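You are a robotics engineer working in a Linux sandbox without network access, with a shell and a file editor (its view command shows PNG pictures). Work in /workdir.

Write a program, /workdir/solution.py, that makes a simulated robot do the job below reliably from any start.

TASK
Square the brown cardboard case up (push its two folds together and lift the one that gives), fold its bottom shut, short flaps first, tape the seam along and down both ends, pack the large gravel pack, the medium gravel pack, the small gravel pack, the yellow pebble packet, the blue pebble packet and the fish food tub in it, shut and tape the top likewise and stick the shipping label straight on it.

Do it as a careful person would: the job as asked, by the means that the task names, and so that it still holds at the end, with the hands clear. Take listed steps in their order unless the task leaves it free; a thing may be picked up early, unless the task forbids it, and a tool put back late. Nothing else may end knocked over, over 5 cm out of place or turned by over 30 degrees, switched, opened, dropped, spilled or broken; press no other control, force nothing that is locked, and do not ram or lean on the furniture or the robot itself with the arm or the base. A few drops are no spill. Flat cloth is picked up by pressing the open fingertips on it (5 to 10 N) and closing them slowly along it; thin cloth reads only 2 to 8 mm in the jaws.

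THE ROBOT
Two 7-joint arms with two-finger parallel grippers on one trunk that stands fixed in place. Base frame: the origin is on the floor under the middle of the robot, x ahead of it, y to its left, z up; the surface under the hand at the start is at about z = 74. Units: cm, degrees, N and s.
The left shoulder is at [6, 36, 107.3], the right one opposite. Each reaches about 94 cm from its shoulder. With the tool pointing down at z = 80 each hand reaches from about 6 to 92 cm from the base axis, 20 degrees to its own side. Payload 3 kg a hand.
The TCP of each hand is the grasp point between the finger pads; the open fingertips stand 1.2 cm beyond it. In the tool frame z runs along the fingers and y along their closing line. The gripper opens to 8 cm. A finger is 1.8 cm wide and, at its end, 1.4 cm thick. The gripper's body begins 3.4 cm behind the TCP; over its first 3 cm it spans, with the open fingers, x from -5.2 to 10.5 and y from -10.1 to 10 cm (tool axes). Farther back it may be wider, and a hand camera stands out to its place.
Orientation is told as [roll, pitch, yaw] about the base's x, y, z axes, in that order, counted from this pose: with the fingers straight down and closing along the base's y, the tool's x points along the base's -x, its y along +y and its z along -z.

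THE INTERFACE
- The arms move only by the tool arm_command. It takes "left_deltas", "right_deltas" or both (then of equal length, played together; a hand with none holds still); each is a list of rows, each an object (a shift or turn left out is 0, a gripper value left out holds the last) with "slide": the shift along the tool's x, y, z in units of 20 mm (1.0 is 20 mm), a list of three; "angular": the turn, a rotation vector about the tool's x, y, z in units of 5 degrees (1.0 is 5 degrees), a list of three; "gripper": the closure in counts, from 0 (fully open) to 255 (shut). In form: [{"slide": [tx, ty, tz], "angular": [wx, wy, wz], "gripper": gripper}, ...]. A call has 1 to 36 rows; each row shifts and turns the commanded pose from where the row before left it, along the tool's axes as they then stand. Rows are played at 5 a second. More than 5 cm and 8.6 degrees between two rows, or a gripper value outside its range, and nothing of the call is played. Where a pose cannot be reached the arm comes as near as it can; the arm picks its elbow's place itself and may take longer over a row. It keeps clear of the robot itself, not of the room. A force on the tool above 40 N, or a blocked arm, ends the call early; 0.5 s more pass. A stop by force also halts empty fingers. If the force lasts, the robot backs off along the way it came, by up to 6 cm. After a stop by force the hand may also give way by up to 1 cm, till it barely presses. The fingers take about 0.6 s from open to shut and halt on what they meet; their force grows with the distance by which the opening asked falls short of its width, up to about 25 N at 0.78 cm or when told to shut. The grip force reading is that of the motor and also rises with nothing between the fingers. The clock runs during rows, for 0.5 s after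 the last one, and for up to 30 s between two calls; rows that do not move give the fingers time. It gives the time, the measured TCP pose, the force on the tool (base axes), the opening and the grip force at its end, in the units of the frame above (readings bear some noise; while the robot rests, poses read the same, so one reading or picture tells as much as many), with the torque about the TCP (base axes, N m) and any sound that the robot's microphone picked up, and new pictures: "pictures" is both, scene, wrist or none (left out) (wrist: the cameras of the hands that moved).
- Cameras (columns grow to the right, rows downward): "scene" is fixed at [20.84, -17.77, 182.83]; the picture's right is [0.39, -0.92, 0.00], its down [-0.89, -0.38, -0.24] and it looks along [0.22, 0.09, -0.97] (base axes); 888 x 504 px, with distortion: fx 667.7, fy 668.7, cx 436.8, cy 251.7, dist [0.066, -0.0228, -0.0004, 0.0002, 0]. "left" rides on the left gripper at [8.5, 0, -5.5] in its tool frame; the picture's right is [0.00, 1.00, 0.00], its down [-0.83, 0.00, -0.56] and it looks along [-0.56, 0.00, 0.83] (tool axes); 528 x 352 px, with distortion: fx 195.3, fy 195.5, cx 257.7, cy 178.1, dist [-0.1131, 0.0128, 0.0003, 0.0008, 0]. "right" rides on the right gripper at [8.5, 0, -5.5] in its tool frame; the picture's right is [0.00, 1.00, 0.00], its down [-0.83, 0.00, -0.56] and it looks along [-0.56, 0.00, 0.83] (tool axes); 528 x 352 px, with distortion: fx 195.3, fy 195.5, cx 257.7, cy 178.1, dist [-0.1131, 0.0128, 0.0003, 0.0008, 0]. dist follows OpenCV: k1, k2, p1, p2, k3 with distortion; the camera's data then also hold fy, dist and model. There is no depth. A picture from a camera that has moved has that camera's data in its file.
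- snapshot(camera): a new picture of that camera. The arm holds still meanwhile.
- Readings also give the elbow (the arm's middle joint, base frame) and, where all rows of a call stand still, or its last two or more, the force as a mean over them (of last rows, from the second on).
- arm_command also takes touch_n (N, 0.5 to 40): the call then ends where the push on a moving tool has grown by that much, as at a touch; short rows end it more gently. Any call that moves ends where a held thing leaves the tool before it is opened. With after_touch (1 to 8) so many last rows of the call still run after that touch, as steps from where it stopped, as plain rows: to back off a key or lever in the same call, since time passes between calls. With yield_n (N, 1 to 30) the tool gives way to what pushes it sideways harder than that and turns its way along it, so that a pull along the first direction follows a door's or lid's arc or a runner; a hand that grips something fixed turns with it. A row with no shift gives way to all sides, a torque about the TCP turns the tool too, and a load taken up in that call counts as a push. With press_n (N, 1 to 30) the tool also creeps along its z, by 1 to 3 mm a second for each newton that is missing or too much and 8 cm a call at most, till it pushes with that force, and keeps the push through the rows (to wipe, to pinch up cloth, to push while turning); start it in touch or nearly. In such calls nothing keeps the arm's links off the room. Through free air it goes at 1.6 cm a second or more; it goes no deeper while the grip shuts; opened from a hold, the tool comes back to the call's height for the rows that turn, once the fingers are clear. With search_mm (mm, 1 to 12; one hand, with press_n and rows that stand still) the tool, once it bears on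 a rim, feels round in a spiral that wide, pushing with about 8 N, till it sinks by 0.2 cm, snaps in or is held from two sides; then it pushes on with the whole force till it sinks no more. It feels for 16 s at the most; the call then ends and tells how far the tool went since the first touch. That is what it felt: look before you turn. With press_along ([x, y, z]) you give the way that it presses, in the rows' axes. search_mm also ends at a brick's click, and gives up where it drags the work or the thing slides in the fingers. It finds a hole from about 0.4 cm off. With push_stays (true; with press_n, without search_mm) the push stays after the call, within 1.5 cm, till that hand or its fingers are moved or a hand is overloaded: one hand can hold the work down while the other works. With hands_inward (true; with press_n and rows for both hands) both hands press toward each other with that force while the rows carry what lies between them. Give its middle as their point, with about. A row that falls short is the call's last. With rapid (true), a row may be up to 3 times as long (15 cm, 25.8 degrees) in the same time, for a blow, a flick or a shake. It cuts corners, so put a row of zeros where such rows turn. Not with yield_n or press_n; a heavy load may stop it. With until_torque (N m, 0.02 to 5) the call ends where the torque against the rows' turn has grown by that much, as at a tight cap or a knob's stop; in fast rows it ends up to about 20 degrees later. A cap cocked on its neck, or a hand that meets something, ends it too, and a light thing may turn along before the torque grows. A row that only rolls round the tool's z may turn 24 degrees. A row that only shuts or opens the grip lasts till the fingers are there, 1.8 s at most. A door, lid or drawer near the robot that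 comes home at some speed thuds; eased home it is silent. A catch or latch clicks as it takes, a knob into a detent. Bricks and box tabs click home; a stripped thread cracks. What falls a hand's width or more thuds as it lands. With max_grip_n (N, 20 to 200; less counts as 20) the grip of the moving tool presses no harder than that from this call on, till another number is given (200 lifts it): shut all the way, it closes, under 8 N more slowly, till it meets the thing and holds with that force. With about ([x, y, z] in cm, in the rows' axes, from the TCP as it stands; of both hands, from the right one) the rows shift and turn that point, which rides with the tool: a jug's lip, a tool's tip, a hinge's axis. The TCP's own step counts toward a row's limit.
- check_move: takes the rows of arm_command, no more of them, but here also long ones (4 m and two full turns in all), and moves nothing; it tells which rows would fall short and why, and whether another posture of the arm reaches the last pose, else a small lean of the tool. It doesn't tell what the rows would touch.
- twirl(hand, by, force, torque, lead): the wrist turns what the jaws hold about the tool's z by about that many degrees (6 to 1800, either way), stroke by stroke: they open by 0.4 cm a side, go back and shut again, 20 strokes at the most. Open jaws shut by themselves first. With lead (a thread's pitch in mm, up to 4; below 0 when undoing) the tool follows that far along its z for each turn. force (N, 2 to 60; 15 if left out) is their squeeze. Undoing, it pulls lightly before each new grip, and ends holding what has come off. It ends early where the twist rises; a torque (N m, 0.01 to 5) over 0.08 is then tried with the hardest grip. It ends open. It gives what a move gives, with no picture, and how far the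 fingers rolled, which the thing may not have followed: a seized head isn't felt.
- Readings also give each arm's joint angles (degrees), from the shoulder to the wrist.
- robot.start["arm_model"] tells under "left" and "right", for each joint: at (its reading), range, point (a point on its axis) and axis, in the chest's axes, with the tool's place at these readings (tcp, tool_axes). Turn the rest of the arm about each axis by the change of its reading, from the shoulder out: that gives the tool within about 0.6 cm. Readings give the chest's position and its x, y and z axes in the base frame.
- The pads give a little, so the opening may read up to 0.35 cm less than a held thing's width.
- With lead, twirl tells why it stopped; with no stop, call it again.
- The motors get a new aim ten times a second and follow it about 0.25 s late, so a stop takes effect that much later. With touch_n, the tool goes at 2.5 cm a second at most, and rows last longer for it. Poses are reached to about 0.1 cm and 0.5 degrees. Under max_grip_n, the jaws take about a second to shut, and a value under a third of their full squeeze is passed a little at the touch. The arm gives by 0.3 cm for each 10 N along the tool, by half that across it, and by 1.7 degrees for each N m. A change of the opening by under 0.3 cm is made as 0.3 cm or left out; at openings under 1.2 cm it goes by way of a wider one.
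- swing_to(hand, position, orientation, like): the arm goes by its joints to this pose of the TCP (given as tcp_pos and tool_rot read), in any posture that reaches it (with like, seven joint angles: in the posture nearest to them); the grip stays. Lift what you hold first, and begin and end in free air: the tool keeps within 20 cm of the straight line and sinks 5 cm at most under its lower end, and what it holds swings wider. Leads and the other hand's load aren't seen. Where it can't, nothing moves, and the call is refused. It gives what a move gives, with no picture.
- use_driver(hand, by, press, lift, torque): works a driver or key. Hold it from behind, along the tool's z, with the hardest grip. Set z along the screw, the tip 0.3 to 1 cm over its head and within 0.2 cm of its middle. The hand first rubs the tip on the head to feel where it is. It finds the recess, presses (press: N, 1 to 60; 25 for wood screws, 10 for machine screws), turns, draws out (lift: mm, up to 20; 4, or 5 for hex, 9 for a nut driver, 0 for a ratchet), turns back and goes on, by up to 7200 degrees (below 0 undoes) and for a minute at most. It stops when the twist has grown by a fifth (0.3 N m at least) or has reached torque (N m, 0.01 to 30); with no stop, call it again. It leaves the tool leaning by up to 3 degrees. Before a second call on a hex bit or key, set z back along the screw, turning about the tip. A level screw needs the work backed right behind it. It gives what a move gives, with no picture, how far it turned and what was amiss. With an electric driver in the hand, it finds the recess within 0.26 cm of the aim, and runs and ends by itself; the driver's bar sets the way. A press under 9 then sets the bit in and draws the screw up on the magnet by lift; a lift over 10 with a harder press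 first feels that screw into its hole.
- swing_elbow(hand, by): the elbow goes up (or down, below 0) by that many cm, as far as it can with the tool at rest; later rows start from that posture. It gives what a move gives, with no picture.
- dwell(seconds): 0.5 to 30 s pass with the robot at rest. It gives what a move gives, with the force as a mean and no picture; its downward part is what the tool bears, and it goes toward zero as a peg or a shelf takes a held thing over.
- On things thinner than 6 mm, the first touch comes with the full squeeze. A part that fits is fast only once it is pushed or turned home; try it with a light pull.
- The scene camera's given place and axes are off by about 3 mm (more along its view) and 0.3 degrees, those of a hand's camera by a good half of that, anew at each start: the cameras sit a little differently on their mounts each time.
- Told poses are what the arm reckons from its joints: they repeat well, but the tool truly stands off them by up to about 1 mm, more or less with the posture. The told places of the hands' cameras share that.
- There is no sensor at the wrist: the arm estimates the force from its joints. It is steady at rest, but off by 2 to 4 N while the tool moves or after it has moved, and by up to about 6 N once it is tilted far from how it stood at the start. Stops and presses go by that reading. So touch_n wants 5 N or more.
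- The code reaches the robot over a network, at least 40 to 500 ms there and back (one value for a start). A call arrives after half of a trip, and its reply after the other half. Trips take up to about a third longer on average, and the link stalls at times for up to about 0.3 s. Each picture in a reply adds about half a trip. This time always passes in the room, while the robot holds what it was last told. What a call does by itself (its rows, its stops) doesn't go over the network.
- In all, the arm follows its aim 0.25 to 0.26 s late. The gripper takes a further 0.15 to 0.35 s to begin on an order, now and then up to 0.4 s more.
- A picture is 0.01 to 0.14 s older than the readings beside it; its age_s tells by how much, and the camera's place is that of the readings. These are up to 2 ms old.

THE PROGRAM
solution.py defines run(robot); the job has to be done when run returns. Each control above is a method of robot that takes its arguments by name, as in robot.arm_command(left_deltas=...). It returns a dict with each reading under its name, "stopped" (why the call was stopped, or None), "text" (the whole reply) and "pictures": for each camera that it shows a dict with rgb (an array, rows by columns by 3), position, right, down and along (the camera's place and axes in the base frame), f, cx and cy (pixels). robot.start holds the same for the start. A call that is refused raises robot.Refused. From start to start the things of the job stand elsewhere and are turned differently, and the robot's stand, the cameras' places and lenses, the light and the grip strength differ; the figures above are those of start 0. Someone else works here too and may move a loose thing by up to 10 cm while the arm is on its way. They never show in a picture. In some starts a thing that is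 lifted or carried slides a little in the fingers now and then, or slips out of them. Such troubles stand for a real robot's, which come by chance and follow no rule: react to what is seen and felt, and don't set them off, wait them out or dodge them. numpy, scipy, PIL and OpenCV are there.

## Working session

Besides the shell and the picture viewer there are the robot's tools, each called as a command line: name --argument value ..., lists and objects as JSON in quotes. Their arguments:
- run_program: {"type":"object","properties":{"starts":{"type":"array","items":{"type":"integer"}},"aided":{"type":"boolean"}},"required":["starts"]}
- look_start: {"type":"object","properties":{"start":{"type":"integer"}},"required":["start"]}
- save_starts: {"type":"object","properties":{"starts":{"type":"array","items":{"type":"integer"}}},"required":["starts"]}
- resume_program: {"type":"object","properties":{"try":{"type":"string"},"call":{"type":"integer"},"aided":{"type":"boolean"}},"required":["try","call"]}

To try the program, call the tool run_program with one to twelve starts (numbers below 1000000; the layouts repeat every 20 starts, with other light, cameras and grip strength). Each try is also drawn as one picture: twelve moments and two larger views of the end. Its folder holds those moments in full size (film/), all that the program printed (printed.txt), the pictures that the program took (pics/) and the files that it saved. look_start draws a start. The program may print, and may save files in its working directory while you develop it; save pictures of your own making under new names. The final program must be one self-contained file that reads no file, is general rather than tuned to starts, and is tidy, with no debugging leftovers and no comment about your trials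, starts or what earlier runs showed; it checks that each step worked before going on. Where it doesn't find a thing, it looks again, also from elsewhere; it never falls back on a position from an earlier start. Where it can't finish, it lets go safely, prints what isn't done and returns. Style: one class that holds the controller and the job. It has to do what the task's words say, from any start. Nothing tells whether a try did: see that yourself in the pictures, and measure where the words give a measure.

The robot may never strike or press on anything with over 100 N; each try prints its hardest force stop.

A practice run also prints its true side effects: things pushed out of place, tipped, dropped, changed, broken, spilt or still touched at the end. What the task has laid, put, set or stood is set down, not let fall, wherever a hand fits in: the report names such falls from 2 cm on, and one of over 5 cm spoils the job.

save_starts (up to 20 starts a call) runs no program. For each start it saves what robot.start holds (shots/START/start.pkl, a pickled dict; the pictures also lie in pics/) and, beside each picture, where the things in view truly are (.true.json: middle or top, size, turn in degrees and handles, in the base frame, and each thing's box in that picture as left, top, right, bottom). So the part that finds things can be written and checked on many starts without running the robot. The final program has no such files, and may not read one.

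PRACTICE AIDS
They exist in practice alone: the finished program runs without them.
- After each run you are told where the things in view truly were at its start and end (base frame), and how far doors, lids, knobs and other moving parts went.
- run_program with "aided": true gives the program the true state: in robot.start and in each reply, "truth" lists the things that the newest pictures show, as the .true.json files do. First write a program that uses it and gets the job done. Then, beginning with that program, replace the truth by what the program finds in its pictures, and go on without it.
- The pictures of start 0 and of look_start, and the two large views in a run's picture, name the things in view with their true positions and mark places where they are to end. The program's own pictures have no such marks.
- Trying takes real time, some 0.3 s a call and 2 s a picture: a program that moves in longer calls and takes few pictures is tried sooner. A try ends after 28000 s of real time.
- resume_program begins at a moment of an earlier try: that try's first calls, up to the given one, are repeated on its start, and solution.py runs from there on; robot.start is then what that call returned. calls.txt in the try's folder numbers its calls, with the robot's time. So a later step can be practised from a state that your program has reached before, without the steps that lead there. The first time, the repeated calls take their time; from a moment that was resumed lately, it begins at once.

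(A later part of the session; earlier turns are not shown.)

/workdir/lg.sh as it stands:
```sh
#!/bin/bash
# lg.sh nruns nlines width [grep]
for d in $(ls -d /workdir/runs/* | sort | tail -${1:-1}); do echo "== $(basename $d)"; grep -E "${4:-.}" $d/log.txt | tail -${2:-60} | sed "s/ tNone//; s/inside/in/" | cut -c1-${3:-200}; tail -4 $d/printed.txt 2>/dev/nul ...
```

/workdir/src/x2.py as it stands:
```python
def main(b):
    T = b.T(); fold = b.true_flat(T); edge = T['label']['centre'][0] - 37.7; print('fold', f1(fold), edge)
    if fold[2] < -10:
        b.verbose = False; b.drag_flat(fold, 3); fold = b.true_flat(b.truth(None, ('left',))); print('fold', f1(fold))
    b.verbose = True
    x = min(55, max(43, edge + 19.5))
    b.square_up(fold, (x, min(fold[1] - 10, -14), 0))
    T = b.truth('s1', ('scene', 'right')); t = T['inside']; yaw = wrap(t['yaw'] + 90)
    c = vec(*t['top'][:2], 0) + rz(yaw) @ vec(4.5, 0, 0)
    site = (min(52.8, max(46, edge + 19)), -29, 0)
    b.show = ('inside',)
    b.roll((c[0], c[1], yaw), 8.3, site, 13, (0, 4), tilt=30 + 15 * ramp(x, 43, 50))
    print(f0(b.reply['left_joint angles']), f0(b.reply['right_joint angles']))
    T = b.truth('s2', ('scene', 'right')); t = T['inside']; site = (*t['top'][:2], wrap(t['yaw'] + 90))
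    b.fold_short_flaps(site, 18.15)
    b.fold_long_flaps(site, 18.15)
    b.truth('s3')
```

```bash
cd /workdir; ./lg.sh 2 200 130 | grep -v "square_up:2[12]" | awk '!/t4 $/'
```

```text
== 049_start15
fold (39.4 -12.5 -2.0) 23.799999999999997
square_up:249 L(40.3 -12.0 75.3) F(-2 22 8) R(39.3 -48.1 81.0) F(-1 -18 6) lW=20 case(39.9 -24.9 74.1) y-91 t0 
square_up:249 L(43.3 -14.7 75.5) F(-1 5 -1) R(43.4 -48.1 85.4) F(0 -5 2) lW=42 case(43.2 -27.8 74.3) y-90 t1 
square_up:249 L(43.3 -17.2 75.7) F(-1 5 -2) R(43.4 -47.0 88.7) F(1 -2 5) lW=61 case(43.2 -30.5 74.5) y-90 t2 
square_up:249 L(43.3 -20.8 75.7) F(-1 6 -5) R(43.4 -44.8 90.9) F(0 -4 8) lW=85 case(43.3 -34.3 74.7) y-90 t3 
square_up:251 R(43.5 -44.7 90.9) F(-3 -5 17) lW=86 case(43.3 -34.3 74.7) y-90 t2 
square_up:252 L(43.4 -20.6 75.9) F(0 2 0) R(43.4 -44.5 90.6) F(0 0 2) lW=84 case(43.3 -34.2 74.2) y-90 t0 TROUBLE stopped in row 6
    q (23 54 31 110 -18 -1 -34) (1 -8 -18 155 20 39 -33) []
ABORT stopped in row 6 (right hand): the force on the tool passed its limit at 40 N (the readings are from after the stop)
  truth abort t=29 lW=84 case(43.3 -34.2 74.1) y-90 t0
== 049_start6
fold (64.0 2.0 0.0) 43.8
square_up:249 L(62.3 1.9 75.3) F(2 16 2) R(62.3 -34.1 81.3) F(2 -15 4) lW=21 case(62.4 -10.9 74.1) y-90 t0 
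square_up:249 L(55.1 -2.4 75.5) F(1 2 0) R(55.1 -35.8 85.5) F(1 -4 1) lW=41 case(55.2 -15.4 74.3) y-90 t1 
square_up:249 L(55.0 -6.6 75.7) F(0 2 -2) R(55.1 -36.4 88.7) F(1 -2 2) lW=61 case(55.1 -19.8 74.5) y-90 t2 
square_up:249 L(55.1 -12.3 75.7) F(-1 3 -4) R(55.2 -36.4 90.9) F(0 -2 5) lW=85 case(55.2 -25.6 74.7) y-90 t3 
square_up:251 R(55.2 -36.3 90.9) F(-2 -4 15) lW=85 case(55.2 -25.6 74.7) y-90 t3 
square_up:252 L(55.0 -11.9 75.7) F(0 -1 0) lW=83 case(55.2 -25.6 74.1) y-90 t0 
square_up:253 R(55.1 -35.2 90.7) F(-2 -3 17) lW=86 case(55.2 -25.6 74.1) y-90 t0 
square_up:254 L(54.9 -9.9 75.9) F(-1 -2 -1) lW=87 case(55.2 -25.6 74.1) y-90 t0 
square_up:255 L(55.2 3.0 99.2) F(-1 0 -2) lW=87 case(55.3 -25.6 74.1) y-90 t0 
square_up:257 R(55.2 -32.3 90.6) F(1 -2 13) lW=98 case(55.3 -25.6 74.1) y-90 t0 
square_up:257 R(55.1 -27.7 88.8) F(3 2 8) lW=118 case(55.3 -25.5 74.1) y-90 t0 
square_up:257 R(55.1 -25.6 86.5) F(0 -1 2) lW=133 case(55.2 -25.9 74.1) y-90 t0 
square_up:259 R(55.1 -36.1 91.1) F(2 0 -1) lW=89 case(55.3 -25.7 74.1) y-90 t0 
square_up:260 R(55.1 -39.2 99.0) F(2 0 0) lW=89 case(55.3 -25.7 74.1) y-90 t0 
  truth s1 t=71 lW=89 case(55.3 -25.7 74.1) y-90 t0
roll:273 L(55.7 -10.3 86.0) F(-2 -1 -1) R(55.6 -41.1 86.1) F(-1 0 3) lW=89 
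roll:274 L(55.7 -11.7 86.0) F(-2 1 -1) R(55.6 -39.8 86.1) F(1 -4 2) lW=89 touch
roll:278 L(55.6 -11.8 85.9) F(-2 9 -2) R(55.6 -39.6 86.1) F(1 -12 4) lW=89 
roll:280 L(53.1 -15.1 94.5) F(0 10 -2) R(53.1 -42.9 94.6) F(0 -10 1) lW=89 in(48.2 -28.8 90.8) y-90 
roll:281 L(56.8 -15.1 90.5) F(-2 11 -2) R(56.6 -42.9 90.5) F(-2 -10 1) lW=90 in(52.9 -28.9 95.3) y-91 
roll:282 L(56.8 -15.1 87.5) F(-3 12 1) R(56.6 -43.0 87.5) F(-1 -9 2) lW=90 in(52.8 -28.9 92.2) y-91 
roll:283 L(56.8 -15.1 86.5) F(-4 12 0) R(56.6 -42.9 86.7) F(1 -10 4) lW=89 in(53.0 -28.8 91.5) y-91 
roll:284 L(56.4 -14.4 86.8) F(-2 0 -2) R(56.6 -43.6 86.7) F(-1 2 1) lW=89 in(52.8 -28.7 91.5) y-90 
roll:285 L(56.4 -9.0 102.7) F(-1 -1 -3) R(56.5 -49.0 102.7) F(0 1 0) lW=89 in(52.8 -28.7 91.5) y-90 
(4 30 29 100 60 66 20) (-22 32 -9 89 38 118 -8)
  truth s2 t=92 lW=89 in(52.8 -28.7 91.5) y-90
fold_shor:297 L(52.6 -8.6 96.9) F(2 -2 1) R(52.8 -48.8 96.9) F(2 -2 1) lW=89 in(52.8 -28.7 91.5) y-90 
fold_shor:299 L(52.7 -15.0 94.1) F(0 0 6) R(52.9 -42.5 94.0) F(3 1 5) lB=57 lW=89 rB=59 in(52.9 -28.6 91.5) y-90 
fold_shor:299 L(52.8 -15.4 92.1) F(-2 3 4) R(52.9 -42.2 92.0) F(1 -3 6) lB=87 lW=89 rB=89 in(52.9 -28.6 91.5) y-90 
fold_shor:299 L(52.8 -15.5 90.0) F(0 -4 4) R(52.8 -42.0 89.8) F(-1 0 3) lB=122 lW=89 rB=126 in(52.9 -28.6 91.5) y-90 
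fold_shor:299 L(52.7 -14.4 88.8) F(-1 -5 0) R(52.8 -43.1 88.8) F(0 2 3) lB=147 lW=89 rB=150 in(52.8 -28.5 91.5) y-90 
fold_shor:301 L(52.7 -14.4 92.8) F(0 -2 -2) R(52.8 -43.0 92.7) F(2 0 -1) lB=90 lW=89 rB=92 in(52.9 -28.5 91.5) y-90 
fold_shor:302 L(52.7 -11.4 104.8) F(0 -2 -1) R(52.8 -45.9 104.8) F(0 0 0) lB=90 lW=89 rB=92 in(52.9 -28.5 91.5) y-90 
fold_long:313 L(41.8 -24.3 108.4) F(0 0 0) R(64.1 -32.4 108.7) F(2 -2 1) lB=90 lW=89 rB=92 in(52.9 -28.5 91.5) y-90 TROUBLE the le
    q (46 24 18 86 -16 66 68) (-11 13 16 98 -1 81 -160) []
ABORT the left hand fell short of its aim
  truth abort t=134 lB=90 lW=89 rB=92 in(52.9 -28.5 91.5) y-90
```

```bash
cd /workdir; for r in 036 039 041 042 043 044; do echo "#### $r"; awk '/^def main/{f=1} f' runs/${r}_start0/solution.py | cut -c1-230 | head -24; done
```

```text
#### 036
def main(b):
    c=V(50.15,-30.1); top=92.15
    b.go('right',V(55,-66,95),rot(0,0,10))
    b.go('left',b.cp('left')-V(0,0,.4),step=.3); tr(b)
    G=Rz(10); g0=V(49,-67,76.9)
    h=g0+G@V(-4.8,-1.7,0); R=G@rot(0,-21,0)
    b.go('right',h-R[:,2]*12,R)
    b.go('right',h,step=2); b.grip('right',255,5); tp(b,'grip')
    b.go('right',h+V(0,0,25),step=1.5); tp(b,'lift')
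    turn_to(b,'right',*gunpose((50.15,-50,93),90,100),long=True); tp(b,'up'); print(b.o['right_joint angles'])
    truth(b,'u')
#### 039
def main(b):
    X,Y,top=50.15,-30.1,92.15
    def G(y,z,phi): return gunpose(V(X,y,z+0.25),90,phi)
    def mv(tag,*w,**k): b.path(right=[G(*x) for x in w],**k); tp(b,tag)
    b.snap('scene')
    ye=Y-12.3
    mv('near',(ye-3,86.5,115),step=2)
    mv('wall',(ye-1.17+0.25,86.5,115),step=.3)
    for z in (88,90,91.8): mv('up',(ye-1.17+0.25,z,115),step=.5)
    for a,r in ((20,1.0),(40,1.1),(60,1.2),(80,1.25),(90,1.25)):
        mv('edge%d'%a,(ye-r*cosd(a),top-0.1+r*sind(a)+0.1*sind(a),115-a/6),step=.3)
    for i,y in enumerate((1.5,3,5,7,9,11)):
        mv('top',(ye+y,top+1.15,100-y*2),step=.5)
    shot(b,'a0','scene'); shot(b,'a1','left')
    p=b.cp('left')
    b.path(left=[(p+V(0,0,1),None)],step=.3); tr(b,'Lup')
    b.path(left=[(p+V(0,0,4),None)],step=.5); tr(b,'Lup')
    b.path(left=[(p+V(0,30,8),None)],step=3); tr(b,'Laway')
    truth(b,'b0')
    for y in (13,15,17,19,21,23,24.6):
        mv('top',(ye+y,top+1.15,100-y*2-max(0,y-11)*1.5),step=.5); print(b.o['right_joint angles'])
    shot(b,'c0','scene'); shot(b,'c1','left')
    ye=Y+12.3
    for a,r in ((20,1.1),(45,1.1),(70,1.1),(90,1.1)):
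#### 041
def main(b):
    X,Y,top=50.15,-30.1,92.15
    def G(y,z,phi): return gunpose(V(X,Y-y,z+0.25),-90,phi)
    def mv(tag,*w,**k):
        b.path(right=[G(*x) for x in w],**k); o=b.o; T={short(t['name']):t for t in o['truth']}
        print(tag,w[-1],'F',o['right_contact_force'],o['right_torque'][0],'w',o['right_width'],'L',o['left_contact_force'],np.round(o['right_joint angles']),T['inside']['top'] if 'inside' in T else '',*[l for l in o['text'].split(
    b.snap('scene')
    mv('up',(12,top+6,55),step=2)
    b.snap('scene')
    mv('over',(2,top+3,55),step=2)
    mv('down',(2,top+1.6,55),step=.5)
    for d in (1.3,1.1,0.9,0.7): mv('down',(2,top+d,55),step=.2)
    mv('tack',(6,top+0.7,55),step=.5)
    for d in (3,5,7,9,11): mv('lift',(6,top+1.2+d,55),step=1)
    p=b.cp('left')
    b.path(left=[(p+V(0,0,1),None)],step=.3); tr(b,'Lup')
    b.path(left=[(p+V(0,0,5),None)],step=.5); tr(b,'Lup')
    truth(b,'a0')
    R=Rz(-20)@Ry(-45)@rot(); tip=V(X-6,Y+4,top); p=tip-R@V(-0.9,0,1.2)
    b.path(left=[(p+V(0,0,6),R),(p+V(0,0,1),R)],step=2); b.st('near'); print(b.o['left_elbow'],b.o['right_elbow'])
    b.path(left=[(p+V(0,0,-0.5),R)],step=.2); b.st('hold')
    mv('back',(-10,top+8,80),(-16,top+3,100),(-16,top-5.5,100),step=2); print(b.o['left_elbow'],b.o['right_elbow'])
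    truth(b,'a1')
    for d in (1.6,1.3,1.0,0.8): mv('wall',(-12.3-d,top-5.5,100),step=.2)
#### 042
def main(b):
    X,Y,top=50.15,-30.1,92.15
    def G(y,z,phi): return gunpose(V(X,Y-y,z+0.25),-90,phi)
    def mv(tag,*w,**k):
        b.path(right=[G(*x) for x in w],**k); o=b.o; T={short(t['name']):t for t in o['truth']}
        print(tag,w[-1],'F',o['right_contact_force'],o['right_torque'][0],'w',o['right_width'],'L',o['left_contact_force'],np.round(o['right_joint angles']),T['inside']['top'] if 'inside' in T else '',*[l for l in o['text'].split(
    b.snap('scene')
    R=Rz(-20)@Ry(-45)@rot(); tip=V(X-6,Y+4,top); p=tip-R@V(0.9,0,1.2)
    b.path(left=[(p+V(0,0,6),R),(p+V(0,0,1),R)],step=2); b.st('near'); print(b.o['left_elbow'],b.o['right_elbow'])
    b.path(left=[(p+V(0,0,-0.5),R)],step=.2); b.st('hold')
    mv('back',(-10,top+8,80),(-16,top+3,100),(-16,top-5.5,100),step=2); print(b.o['left_elbow'],b.o['right_elbow'])
    truth(b,'a1')
    for d in (1.6,1.3,1.0,0.8): mv('wall',(-12.3-d,top-5.5,100),step=.2)
    for z in (4,2,0.3): mv('wall',(-12.3-d,top-z,100),step=.5)
    for a,r in ((20,.9),(45,1.0),(70,1.1),(90,1.1)): mv('edge',(-12.3-r*cosd(a),top+r*sind(a),100-a/9),step=.3)
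    for y in (-10,-7,-4,-1,2,5,8,11,12.3): mv('top',(y,top+1.05-0.3*ramp(y,0,8),90-45*ramp(y,-6,10)),step=.5)
    for a,r in ((20,.9),(45,.9),(70,.85),(90,.8)): mv('edge',(12.3+r*sind(a),top+r*cosd(a),45-a/18),step=.3)
    for z in (2,4,5.5): mv('down',(12.3+.8,top-z,40),step=.5)
    for d in (3,5,7,9,11): mv('off',(13.5+d*.7,top-5.5+d*.7,40),step=1)
    mv('off',(24,top+12,60),step=2)
    b.path(left=[(p+V(0,0,8),R),(V(45,5,105),rot(0,0,-90)),camframe(V(50,-18,87),V(50,2,92),V(0,0,1))]); 
    truth(b,'d1')
#### 043
def main(b):
    b.snap('scene')
    b.path(left=[(b.cp('left')+V(0,0,-0.9),None)],step=.2); b.st('hold')
    e=11.9
    for d in (0.7,0.5,0.3): mv(b,'press',(e+d,top-4,40),step=.2)
    for z in (3,2,1): mv(b,'up',(e+.3,top-z,40),step=.3)
    mv(b,'out',(e+1.5,top-1,30),step=.3)
    for d in (0.9,0.7,0.5,0.3): mv(b,'press',(e+d,top-1,30),step=.2)
    for z in (2,3,4,5,6): mv(b,'down',(e+.3,top-z,30),step=.3)
    mv(b,'out',(e+1.5,top-1,15),step=.3)
    for d in (0.9,0.7,0.5): mv(b,'press',(e+d,top-1,15),step=.2)
    for z in (2,3,4,5,6): mv(b,'down',(e+.5,top-z,15),step=.3)
    mv(b,'off',(e+4,top-5,30),(e+4,top+8,50),step=2)
    mv(b,'back',(-10,top+8,80),(-16,top+3,110),(-16,top-4,130),step=2)
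    e=-12.7
    for d in (1.3,1.0,0.8,.6,.4): mv(b,'wall',(e-d,top-4,130),step=.2)
    for z in (3,2,1): mv(b,'wall',(e-d,top-z,130),step=.5)
    mv(b,'off',(-17,top,110),(-17,top+8,90),(22,top+8,60),step=2)
    b.path(left=[(b.cp('left')+V(0,0,8),None),(V(45,5,105),rot(0,0,-90)),camframe(V(50,-18,87),V(50,2,92),V(0,0,1))]); 
    truth(b,'d1')
#### 044
def main(b):
    b.snap('scene')
    R=Rz(-30)@Ry(-55)@rot(); tip=V(X-6.3,Y+8,top); p=tip-R@V(0.9,0,1.2)
    b.path(left=[(p+V(0,0,6),R),(p+V(0,0,1),R)],step=2,g={'left':255}); b.st('near')
    b.path(left=[(p+V(0,0,-0.9),R)],step=.2); b.st('hold'); print(b.o['left_joint angles'],b.o['left_elbow'])
    mv(b,'back',(-10,top+8,80),(-16,top+3,100),(-16,top-4,100),step=2); print(b.o['right_joint angles'],b.o['right_elbow'])
    e=-12.3
    for phi in (100,110,120):
        mv(b,'turn',(e-2,top-4,phi),step=.5); print(b.o['right_joint angles'],b.o['right_elbow'])
        for d in (1.0,0.8,.6,.4,.2,0,-.3): mv(b,'wall',(e-d,top-4,phi),step=.2)
        for z in (2.5,1): mv(b,'wall',(e-d,top-z,phi),step=.5)
        mv(b,'turn',(e-2,top-1,phi),step=.5)
    truth(b,'d0')
    mv(b,'off',(-17,top,110),(-17,top+8,90),(22,top+8,60),step=2)
    b.path(left=[(b.cp('left')+V(0,0,8),None),(V(45,5,105),rot(0,0,-90)),camframe(V(50,-18,87),V(50,2,92),V(0,0,1))]); 
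    truth(b,'d1')
```

```bash
cd /workdir; awk '/^def main/{f=1} f' runs/040_start0/solution.py | cut -c1-200 | tail -8; awk '/^def main/{f=1} f' runs/035_start0/solution.py | cut -c1-200 | head -12; cut -c1-150 runs/044_start0/log.txt | head -24; cut -c1-140 runs/043_start0/log.txt | sed -n 10,20p
```

```text
    for z in (90,88,86.5): mv('down',(ye+1.1,z,35),step=.5)
    truth(b,'d0')
    for phi in (40,45,50,55): mv('cut%d'%phi,(ye+1.1,86.5,phi),step=.5,ang=3)
    mv('off',(ye+5,88,55),step=1)
    mv('off',(ye+2,106,80),step=2)
    mv('off',(ye-25,106,90),step=2)
    b.path(left=[camframe(V(50,-18,87),V(50,2,92),V(0,0,1))]); 
    truth(b,'d1')
def main(b):
    c=V(50.15,-30.1); top=92.15
    b.path(left=[(V(38,-5,112),rot())],right=[(V(58,-50,112),rot(0,0,170))])
    b.swing('right',V(52,-62,100),rot(0,0,10),[-35,0,0,125,0,55,-45])
    p,R=holdseam(b,c,top)
    b.swing('left',p+V(0,2,14),R,[-45,15,0,100,0,60,45]); print(b.o['left_joint angles'],b.o['left_elbow'])
    b.go('left',p+V(0,0,6),step=2); b.snap('scene')
    for dz in (4,2,1,0.3,0,-0.3): b.go('left',p+V(0,0,dz),step=.5); tr(b,dz)
    G=Rz(10); g0=V(49,-67,76.9); nose=g0+G@V(13,-3.5,0)
    for i,(d,dn) in enumerate(((V(-1,0,11),V(1,0,0)),(V(-3,-8,9),V(1,0,-1)))):
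        b.go('right',*camframe(nose,nose+G@d+V(0,0,2),dn)); shot(b,'n%d'%i,'right')
    h=g0+G@V(-4.8,-1.7,0); R=G@rot(0,-21,0)
near t=252.3 l p[43.4, -21.84, 94.62] r[0.5, -55.2, -30.4] F[-2.2, 1.2, 1.7] w0.00 | r p[50.09, -44.23, 121.99] r[62.6, 50.0, 56.2] F[-2.1, -0.8, -3.1
hold t=255.0 l p[43.43, -21.93, 93.52] r[0.3, -55.8, -30.3] F[-1.7, 0.7, 21.2] w0.00 | r p[50.08, -44.22, 122.0] r[62.6, 50.0, 56.2] F[-2.1, -0.7, -3.
[16.3, 34.6, 46.9, 113.7, -118.8, 41.8, 118.8] [25.99, 23.92, 130.1]
back [-16.    88.15 100.  ] F [-1.9, -1.2, -2.8] 0.4 w 2.2 L 23.8 q4 67 [50.1, -30.1, 91.5]
[16.0, 41.8, 10.1, 67.4, 23.4, 135.0, 41.2] [31.7, -27.09, 125.4]
turn [-14.3   88.15 100.  ] F [-2.1, -0.5, -4.1] 0.26 w 2.2 L 23.7 q4 70 [50.1, -30.1, 91.5]
[14.9, 40.2, 9.7, 69.9, 22.0, 134.8, 39.1] [31.41, -27.78, 126.19]
wall [-13.3   88.15 100.  ] F [-1.6, 0.9, -4.1] 0.82 w 2.2 L 23.3 q4 71 [50.1, -30.1, 91.5] heard: rip
wall [-13.1   88.15 100.  ] F [-1.8, 2.0, -4.2] 0.77 w 2.2 L 23.7 q4 71 [50.1, -30.1, 91.5]
wall [-12.9   88.15 100.  ] F [-1.6, 3.3, -3.5] 0.93 w 2.2 L 23.7 q4 72 [50.1, -30.1, 91.5]
wall [-12.7   88.15 100.  ] F [-2.0, 3.3, -4.3] 1.1 w 2.2 L 23.8 q4 72 [50.1, -30.1, 91.5] heard: rip
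wall [-12.5   88.15 100.  ] F [-1.8, 3.7, -3.7] 1.18 w 2.24 L 23.8 q4 72 [50.1, -30.1, 91.5]
wall [-12.3   88.15 100.  ] F [-2.1, 3.8, -3.8] 0.96 w 2.24 L 23.8 q4 73 [50.1, -30.1, 91.5]
wall [-12.    88.15 100.  ] F [-2.9, 3.9, -3.7] 1.2 w 2.28 L 23.8 q4 73 [50.1, -30.1, 91.5]
wall [-12.    89.65 100.  ] F [-2.3, 2.5, -4.4] 0.86 w 2.28 L 23.7 q4 72 [50.1, -30.1, 91.5] heard: rip
wall [-12.    91.15 100.  ] F [-2.2, 2.7, -5.6] 1.14 w 2.28 L 23.7 q4 70 [50.1, -30.1, 91.5] heard: rip
turn [-14.3   91.15 100.  ] F [-1.4, -2.4, -4.1] 0.39 w 2.2 L 23.6 q4 67 [50.1, -30.1, 91.5]
turn [-14.3   88.15 110.  ] F [-1.9, -2.6, -2.6] 0.64 w 2.2 L 23.0 q4 62 [50.1, -30.1, 91.5] heard: snap
[19.3, 46.1, 8.7, 62.1, 21.8, 137.5, 49.9] [32.4, -25.4, 123.29]
wall [-13.3   88.15 110.  ] F [-1.8, 2.6, -3.6] 0.9 w 2.2 L 23.0 q4 64 [50.1, -30.1, 91.5]
wall [-13.1   88.15 110.  ] F [-1.8, 3.5, -3.2] 1.06 w 2.2 L 23.7 q4 64 [50.1, -30.1, 91.5]
wall [-12.9   88.15 110.  ] F [-1.9, 3.8, -3.0] 1.17 w 2.2 L 23.8 q4 64 [50.1, -30.1, 91.5] heard: rip
wall [-12.7   88.15 110.  ] F [-2.1, 4.0, -2.9] 1.09 w 2.2 L 24.0 q4 65 [50.1, -30.1, 91.5]
wall [-12.5   88.15 110.  ] F [-2.1, 4.2, -2.9] 1.17 w 2.24 L 24.1 q4 65 [50.1, -30.1, 91.5]
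press [12.6  91.15 30.  ] F [-2.7, -3.3, -1.5] -0.12 w 2.32 L 25.3 q4 63 [50.1, -29.6, 91.5]
press [12.4  91.15 30.  ] F [-2.3, -5.5, -1.4] -0.32 w 2.32 L 25.5 q4 63 [50.1, -29.6, 91.5] heard: rip
press [12.2  91.15 30.  ] F [-2.3, -5.8, -1.8] -0.21 w 2.36 L 25.4 q4 64 [50.1, -29.6, 91.5]
down [12.2  90.15 30.  ] F [-1.7, -4.2, -0.7] -0.47 w 2.36 L 25.3 q4 64 [50.1, -29.6, 91.5]
down [12.2  89.15 30.  ] F [-1.8, -5.0, -1.1] -0.4 w 2.36 L 24.9 q4 65 [50.1, -29.6, 91.5] heard: rip
down [12.2  88.15 30.  ] F [-2.7, -4.2, -0.4] -0.39 w 2.36 L 25.6 q4 65 [50.1, -29.6, 91.5]
down [12.2  87.15 30.  ] F [-2.3, -4.1, -0.7] -0.25 w 2.36 L 25.5 q4 65 [50.1, -29.6, 91.5]
down [12.2  86.15 30.  ] F [-1.7, -4.0, -0.3] -0.48 w 2.36 L 25.6 q4 66 [50.1, -29.6, 91.5]
out [13.4  91.15 15.  ] F [-2.7, 0.0, -2.3] 0.11 w 2.39 L 24.8 q4 49 [50.1, -29.6, 91.5]
press [12.8  91.15 15.  ] F [-2.6, -2.5, -1.9] 0.18 w 2.39 L 25.0 q4 52 [50.1, -29.6, 91.5]
press [12.6  91.15 15.  ] F [-2.4, -5.4, -1.7] -0.06 w 2.39 L 25.1 q4 52 [50.1, -29.6, 91.5]
```

```bash
cd /workdir; ls; wc -l src/*.py dev.py x2.py; cat src/a_head.py src/b_ctrl.py
```

```text
crop.py
dbg.py
e1.py
e10.py
e11.py
e12.py
e13.py
e14.py
e2.py
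e3.py
e4.py
e5.py
e6.py
e7.py
e8.py
e9.py
gdbg.py
geo.py
gt.py
gun.py
kin.py
lg.sh
lib0.py
mk.sh
pics
runs
shots
show.py
solution.py
src
start0
steps.py
tmp
tools_mont.py
   85 src/a_head.py
  102 src/b_ctrl.py
   99 src/d_square.py
   58 src/dev.py
   33 src/f_flaps.py
   32 src/x1.py
   17 src/x2.py
  426 total
"""Make up a cardboard case, pack it, tape it and label it with a two-armed robot.

Units are cm, degrees, N and s. A pose is a pair (position, rotation matrix of the tool).
A site is (x, y, yaw): a frame that lies on the table top.
"""
import math

import cv2
import numpy as np
from scipy.optimize import least_squares
from scipy.spatial.transform import Rotation

TABLE = 74.0
DOWN = np.diag([-1.0, 1.0, -1.0])   # the tool with its fingers straight down
SIDES = (('left', 1), ('right', -1))
OPEN, SHUT = 0, 255
TIP = 1.2                           # the fingertips' distance beyond the TCP
HALF_LENGTH, HALF_WIDTH = 12.3, 8.3  # the made-up case, outside


class Trouble(Exception):
    """A step of the job did not work."""


def vec(*a):
    return np.array(a, float)


def unit(v):
    return np.asarray(v, float) / np.linalg.norm(v)


def sin(a):
    return math.sin(math.radians(a))


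def cos(a):
    return math.cos(math.radians(a))


def tan(a):
    return math.tan(math.radians(a))


def rx(a):
    return np.array([[1, 0, 0], [0, cos(a), -sin(a)], [0, sin(a), cos(a)]])


def ry(a):
    return np.array([[cos(a), 0, sin(a)], [0, 1, 0], [-sin(a), 0, cos(a)]])


def rz(a):
    return np.array([[cos(a), -sin(a), 0], [sin(a), cos(a), 0], [0, 0, 1]])


def ramp(t, a, b):
    return min(1.0, max(0.0, (t - a) / (b - a)))


def wrap(a, period=360):
    return (a + period / 2) % period - period / 2


def angle_between(a, b):
    return math.degrees(Rotation.from_matrix(a.T @ b).magnitude())


def world(site, p):
    """A point given in a site's frame, in the base frame."""
    return vec(site[0], site[1], TABLE) + rz(site[2]) @ np.asarray(p, float)


def local(site, p):
    return rz(-site[2]) @ (np.asarray(p, float) - vec(site[0], site[1], TABLE))


def tool_at(site, p, rot, point=(0, 0, 0)):
    """The pose that puts a point of the tool at p, with p and rot given in a site's frame."""
    return world(site, np.asarray(p, float) - rot @ np.asarray(point, float)), rz(site[2]) @ rot


def moved(pose, *shift):
    return pose[0] + vec(*shift), pose[1]


class Packer:
    HOME = {'left': (vec(36, 22, 112), DOWN), 'right': (vec(36, -50, 112), DOWN)}
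    EASY = [0, -15, 0, 135, 0, 60, 0]   # a posture far from all joint limits

    def __init__(self, robot):
        self.robot = robot
        self.reply = robot.start
        self.aim = {}
        self.adopt('left', 'right')

    # ---- controller ----

    def pose(self, hand):
        turn = Rotation.from_euler('xyz', self.reply[hand + '_tool_rot'], degrees=True).as_matrix()
        return vec(*self.reply[hand + '_tcp_pos']), turn @ DOWN

    def force(self, hand):
        return vec(*self.reply[hand + '_contact_force'])

    def width(self, hand):
        return self.reply[hand + '_width']

    def squeeze(self):
        """How hard the hands push toward each other."""
        return np.linalg.norm(self.force('left')[:2] - self.force('right')[:2]) / 2

    def adopt(self, *hands):
        """Take the measured pose as the commanded one, as the robot does after a stop."""
        for hand in hands:
            self.aim[hand] = self.pose(hand)

    def rows(self, ways, step, turn, grips):
        """Cut the hands' ways into equal numbers of rows."""
        rows = {hand: [] for hand in ways}
        for poses in zip(*ways.values()):
            legs = dict(zip(ways, poses))
            n = max(max(1, math.ceil(np.linalg.norm(p - self.aim[hand][0]) / step),
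                        math.ceil(angle_between(self.aim[hand][1], rot) / turn))
                    for hand, (p, rot) in legs.items())
            for hand, (p, rot) in legs.items():
                p0, now = self.aim[hand]
                spin = Rotation.from_matrix(now.T @ rot).as_rotvec() / n
                for _ in range(n):
                    row = {'slide': (now.T @ (p - p0) / n / 2).tolist(),
                           'angular': (np.degrees(spin) / 5).tolist()}
                    if grips.get(hand) is not None:
                        row['gripper'] = int(grips[hand])
                    rows[hand].append(row)
                    now = now @ Rotation.from_rotvec(spin).as_matrix()
                self.aim[hand] = (np.array(p, float), now)
        return rows

    def move(self, ways, step=4.0, turn=8.0, grips=None, **options):
        """Lead the hands through lists of poses. Tells whether a touch ended the move."""
        rows = self.rows(ways, step, turn, grips or {})
        count = len(next(iter(rows.values())))
        for i in range(0, count, 36):
            self.reply = self.robot.arm_command(
                **{hand + '_deltas': r[i:i + 36] for hand, r in rows.items()}, **options)
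            why = self.reply['stopped']
            if why:
                if 'touch_n' in options and 'as was asked' in why:
                    self.adopt(*ways)
                    return True
                self.adopt(*(('left', 'right') if 'limit' in why else ways))
                raise Trouble(why.split(';')[0])
        for hand in ways:
            (p, rot), (p1, rot1) = self.pose(hand), self.aim[hand]
            if 'press_n' in options or 'yield_n' in options:
                self.adopt(hand)
            elif np.linalg.norm(p - p1) > 1 + 0.05 * np.linalg.norm(self.force(hand)) or angle_between(rot, rot1) > 6:
                self.adopt(hand)
                raise Trouble('the %s hand fell short of its aim' % hand)
        return False

    def go(self, hand, *poses, grip=None, **options):
        return self.move({hand: list(poses)}, grips={hand: grip}, **options)

    def both(self, *pairs, grip=None, **options):
        """Lead both hands through pairs of poses (left, right)."""
        return self.move({'left': [p[0] for p in pairs], 'right': [p[1] for p in pairs]},
                         grips={'left': grip, 'right': grip}, **options)

    def shift(self, hand, *by, **options):
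        return self.go(hand, moved(self.aim[hand], *by), **options)

    def grip(self, hand, closure, **options):
        self.reply = self.robot.arm_command(**{hand + '_deltas': [{'gripper': int(closure)}] * 3}, **options)
        return self.width(hand)

    def swing(self, hand, pose, like=None):
        angles = Rotation.from_matrix(pose[1] @ DOWN.T).as_euler('xyz', degrees=True)
        self.reply = self.robot.swing_to(hand=hand, position=pose[0].tolist(), orientation=angles.tolist(),
                                         like=[float(q) for q in like or self.EASY])
        self.adopt(hand)
        if self.reply['stopped']:
            raise Trouble(self.reply['stopped'].split(';')[0])

    def wait(self, seconds):
        self.reply = self.robot.dwell(seconds=seconds)
wc: dev.py: No such file or directory
wc: x2.py: No such file or directory
```

```bash
cd /workdir; cat src/d_square.py src/f_flaps.py dev.py x2.py mk.sh lg.sh
```

```text
    # ---- squaring the case ----

    def drag_flat(self, fold, by):
        """Slide the flat case to its right with the left fingertips."""
        def tips(y, z):
            return tool_at(fold, (0, y, z + TIP), rz(-90) @ DOWN)

        self.go('left', tips(-12, 12), tips(-12, 2.2), grip=OPEN)
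        if not self.go('left', tips(-12, -0.3), touch_n=6, step=0.3):
            raise Trouble('the flat case was not felt')
        z = local(fold, self.aim['left'][0])[2] - TIP - 0.25
        self.go('left', tips(-12, z), tips(-12 - by, z), step=0.6)
        self.go('left', tips(-12 - by, z + 1), tips(-12 - by, 12), step=2)

    def square_up(self, fold, goal, hold=16):
        """Push the folds together and lift the right one, while the hands slide the case from
        fold to goal (both are sites of the left fold's middle). Then bend the walls past square,
        so that they spring back to square."""
        def vee(site, y, z, lean=8.0):
            return tool_at(site, (0, y, z), rx(lean) @ DOWN, (0, -4, TIP))

        def stop(site, y, z=0.2, lean=0.0):
            return tool_at(site, (0, y, z), rx(-lean) @ rz(-90) @ DOWN, (-0.9, 0, TIP))

        def pinch(left, right, z):
            return stop(fold, left), vee(fold, right, z)

        self.both((stop(fold, 0.7, 12), vee(fold, -41.2, 12)), (stop(fold, 0.7, 5), vee(fold, -41.2, 5)), grip=OPEN)
        if self.both(pinch(0.7, -41.2, 0.32), step=0.5, touch_n=12):
            raise Trouble('the fingers did not get down beside the folds')
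        if not self.go('right', vee(fold, -36.5, 0.32), touch_n=8, step=0.3):
            raise Trouble('the folds of the case were not felt')
        left = 0.1
        right = local(fold, self.aim['right'][0] + self.aim['right'][1] @ vec(0, -4, TIP))[1] + 0.4
        self.both(pinch(left, right, 0.32), pinch(left, right, 3), step=0.4)
        for _ in range(12):
            if self.squeeze() > 25:
                break
            left, right = left - 0.2, right + 0.1
            self.both(pinch(left, right, 3), step=0.1)
        preload = right - (left - 24 - 16 * cos(11))

        def site(t):
            rise = min(1.0, (cos(11) - cos(t)) / (cos(11) - cos(80)))
            early = ramp(t, 14, 42)
            x, y = world(fold, (0, left, 0))[:2]
            return x + (goal[0] - x) * early, y + (goal[1] - y) * rise, fold[2] + (goal[2] - fold[2]) * early

        def follower(t):
            z = 0.2 + 0.25 * ramp(t, 25, 45)
            lean = 32 * ramp(t, 40, 80)
            return stop(site(t), 0, z + 1.8 * sin(lean), lean)

        def lifter(t, press=0.0):
            lean = 8 + 7 * ramp(t, 15, 40)
            depth = 0.55 + (8 * sin(lean) - 0.8) * ramp(t, 10, 40)
            y = -24 - 16 * cos(t) + preload * (1 - ramp(t, 11, 34)) - 0.15 * ramp(t, 60, 80)
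            y += depth * (tan(lean) * ramp(t, 11, 20) if t < 90 - lean else cos(t) / sin(t))
            return vee(site(t), y, 0.3 + 16 * sin(t) - depth - press, lean)

        for angles in ((14, 17, 20), (23, 26, 29, 32, 35, 38, 42), (46, 50, 55, 60), (65, 70, 75, 80, 84)):
            self.both(*[(follower(t), lifter(t)) for t in angles], step=0.5, turn=2)
        # The right hand now presses the case to the table, so that the left one can leave.
        self.go('right', lifter(85, 0.45), step=0.2)
        self.go('left', moved(follower(85), 0, 0.5, -0.1), step=0.1)
        self.go('right', lifter(86, 0.8), lifter(89, 0.8), step=0.2)
        self.go('left', moved(follower(85), 0, 2.5, 0), step=0.4)
        self.go('left', stop(goal, 7, 7, 32), stop(goal, 16, 24), step=2)
        for angles in ((95, 100), (105, 110, 115, 120), (125, 129, 133)):
            self.go('right', *[lifter(t, 0.8 - 0.75 * ramp(t, 92, 112)) for t in angles], step=0.7)
        self.wait(hold)
        self.go('right', *[lifter(t, -0.4) for t in (125, 120, 115, 110, 105, 100, 95, 90, 85)], step=0.7)
        self.go('right', moved(self.aim['right'], 0, -1, 1.5), moved(self.aim['right'], 0, -3, 8), step=1.5)

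    # ---- turning the case over ----

    def roll(self, start, low, goal, high, spot, slant=55, tilt=45):
        """Pinch the case between both hands by its end walls and give it a quarter turn about
        its length, top away from the robot. low and high are the heights of the walls' middle
        before and after, and spot is where the fingers bear, (x, z) from that middle."""
        def hands(site, height, turned, gap):
            middle = vec(0, 0, height) + ry(turned) @ vec(spot[0], 0, spot[1])
            return [tool_at(site, middle + vec(0, s * (HALF_LENGTH + gap), 0),
                            ry(turned - tilt) @ rx(-s * slant) @ DOWN, (0, -1.3 * s, TIP)) for _, s in SIDES]

        self.both(hands(start, low + 14, 0, 5), hands(start, low + 2, 0, 2.5), hands(start, low, 0, 1.2), grip=SHUT)
        if not self.both(hands(start, low, 0, -1.5), touch_n=6, step=0.2):
            raise Trouble('the ends of the case were not felt')
        (left, _), (right, _) = hands(start, low, 0, 0)
        gap = (np.linalg.norm(self.aim['left'][0] - self.aim['right'][0]) - np.linalg.norm(left - right)) / 2 - 0.6
        self.both(hands(start, low, 0, gap), step=0.2)
        aloft = 16.8
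        self.both(hands(start, low + 2, 0, gap), hands(start, aloft, 0, gap), hands(goal, aloft, 0, gap), step=1.5, turn=4)
        self.both(*[hands(goal, aloft, a, gap) for a in range(6, 91, 6)])
        self.both(hands(goal, high + 0.7, 90, gap), step=1.5)
        self.both(hands(goal, high - 0.2, 90, gap), step=0.3)
        self.both(hands(goal, high, 90, 0.7), step=0.3)
        self.both(hands(goal, high + 2, 90, 2), hands(goal, high + 16, 90, 6), step=3)

    # ---- folding the flaps ----

    def fold_short_flaps(self, site, top, most=155, hold=20):
        """Bend both short flaps far into the case, so that they spring back to about level."""
        def hands(angle, reach, away=0.0):
            return [tool_at(site, (0, s * (12 - reach * sin(angle) + 0.15 * cos(angle) + away),
                                   top - 0.45 + reach * cos(angle) + 0.15 * sin(angle)),
                            rx(-s * 15) @ DOWN, (0, -s * (5.4 - 1.4 * ramp(angle, 80, 100)), TIP))
                    for _, s in SIDES]

        self.both(hands(0, 14, 3), hands(0, 5.5, 2.5), grip=OPEN)
        for angles in (range(0, 61, 10), (70, 80, 90), (100, 110, 120, 130), (138, (138 + most) / 2, most)):
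            self.both(*[hands(a, 5.5 - 2 * ramp(a, 20, 90)) for a in angles], step=0.7)
        self.wait(hold)
        self.both(*[hands(a, 3.5) for a in (130, 110, 90, 70)], step=0.7)
        self.both([moved(self.aim[hand], 0, 3 * s, 12) for hand, s in SIDES], step=2)

    def fold_long_flaps(self, site, top, hold=20):
        """Lay both long flaps down, the near one with the left hand and the far one with the right."""
        def hands(angle, reach, away=0.0):
            lean = 10 + 25 * ramp(angle, 0, 60)
            return [tool_at(site, (-s * (8.15 - reach * sin(angle) + 0.15 * cos(angle) + away), 2.5 * s,
                                   top - 0.15 + reach * cos(angle) + 0.15 * sin(angle)),
                            ry(-s * lean) @ rz(90 - 90 * s) @ DOWN, (1.8 * ramp(angle, 50, 60) - 0.9, 0, TIP))
                    for _, s in SIDES]

        self.both(hands(0, 16, 3), hands(0, 6, 2), grip=OPEN)
        for angles in ((0, 10, 20), (30, 40, 50, 60), (70, 80, 85, 90, 93)):
            self.both(*[hands(a, 6 - 1.5 * ramp(a, 20, 90)) for a in angles], step=0.7)
        self.wait(hold)
        self.both(*[hands(a, 4.5) for a in (75, 60, 45, 30)], step=0.7)
        self.both([moved(self.aim[hand], -2.5 * s, 0, 8) for hand, s in SIDES], step=2)

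#!/bin/bash
# mk.sh x1.py : dev build
cd /workdir/src; cat [a-j]_*.py dev.py "$@" > /workdir/solution.py; python3 -c "import ast;ast.parse(open('/workdir/solution.py').read())"
#!/bin/bash
# lg.sh nruns nlines width [grep]
for d in $(ls -d /workdir/runs/* | sort | tail -${1:-1}); do echo "== $(basename $d)"; grep -E "${4:-.}" $d/log.txt | tail -${2:-60} | sed "s/ tNone//; s/inside/in/" | cut -c1-${3:-200}; tail -4 $d/printed.txt 2>/dev/null | cut -c1-200; donecat: dev.py: No such file or directory
cat: x2.py: No such file or directory
```

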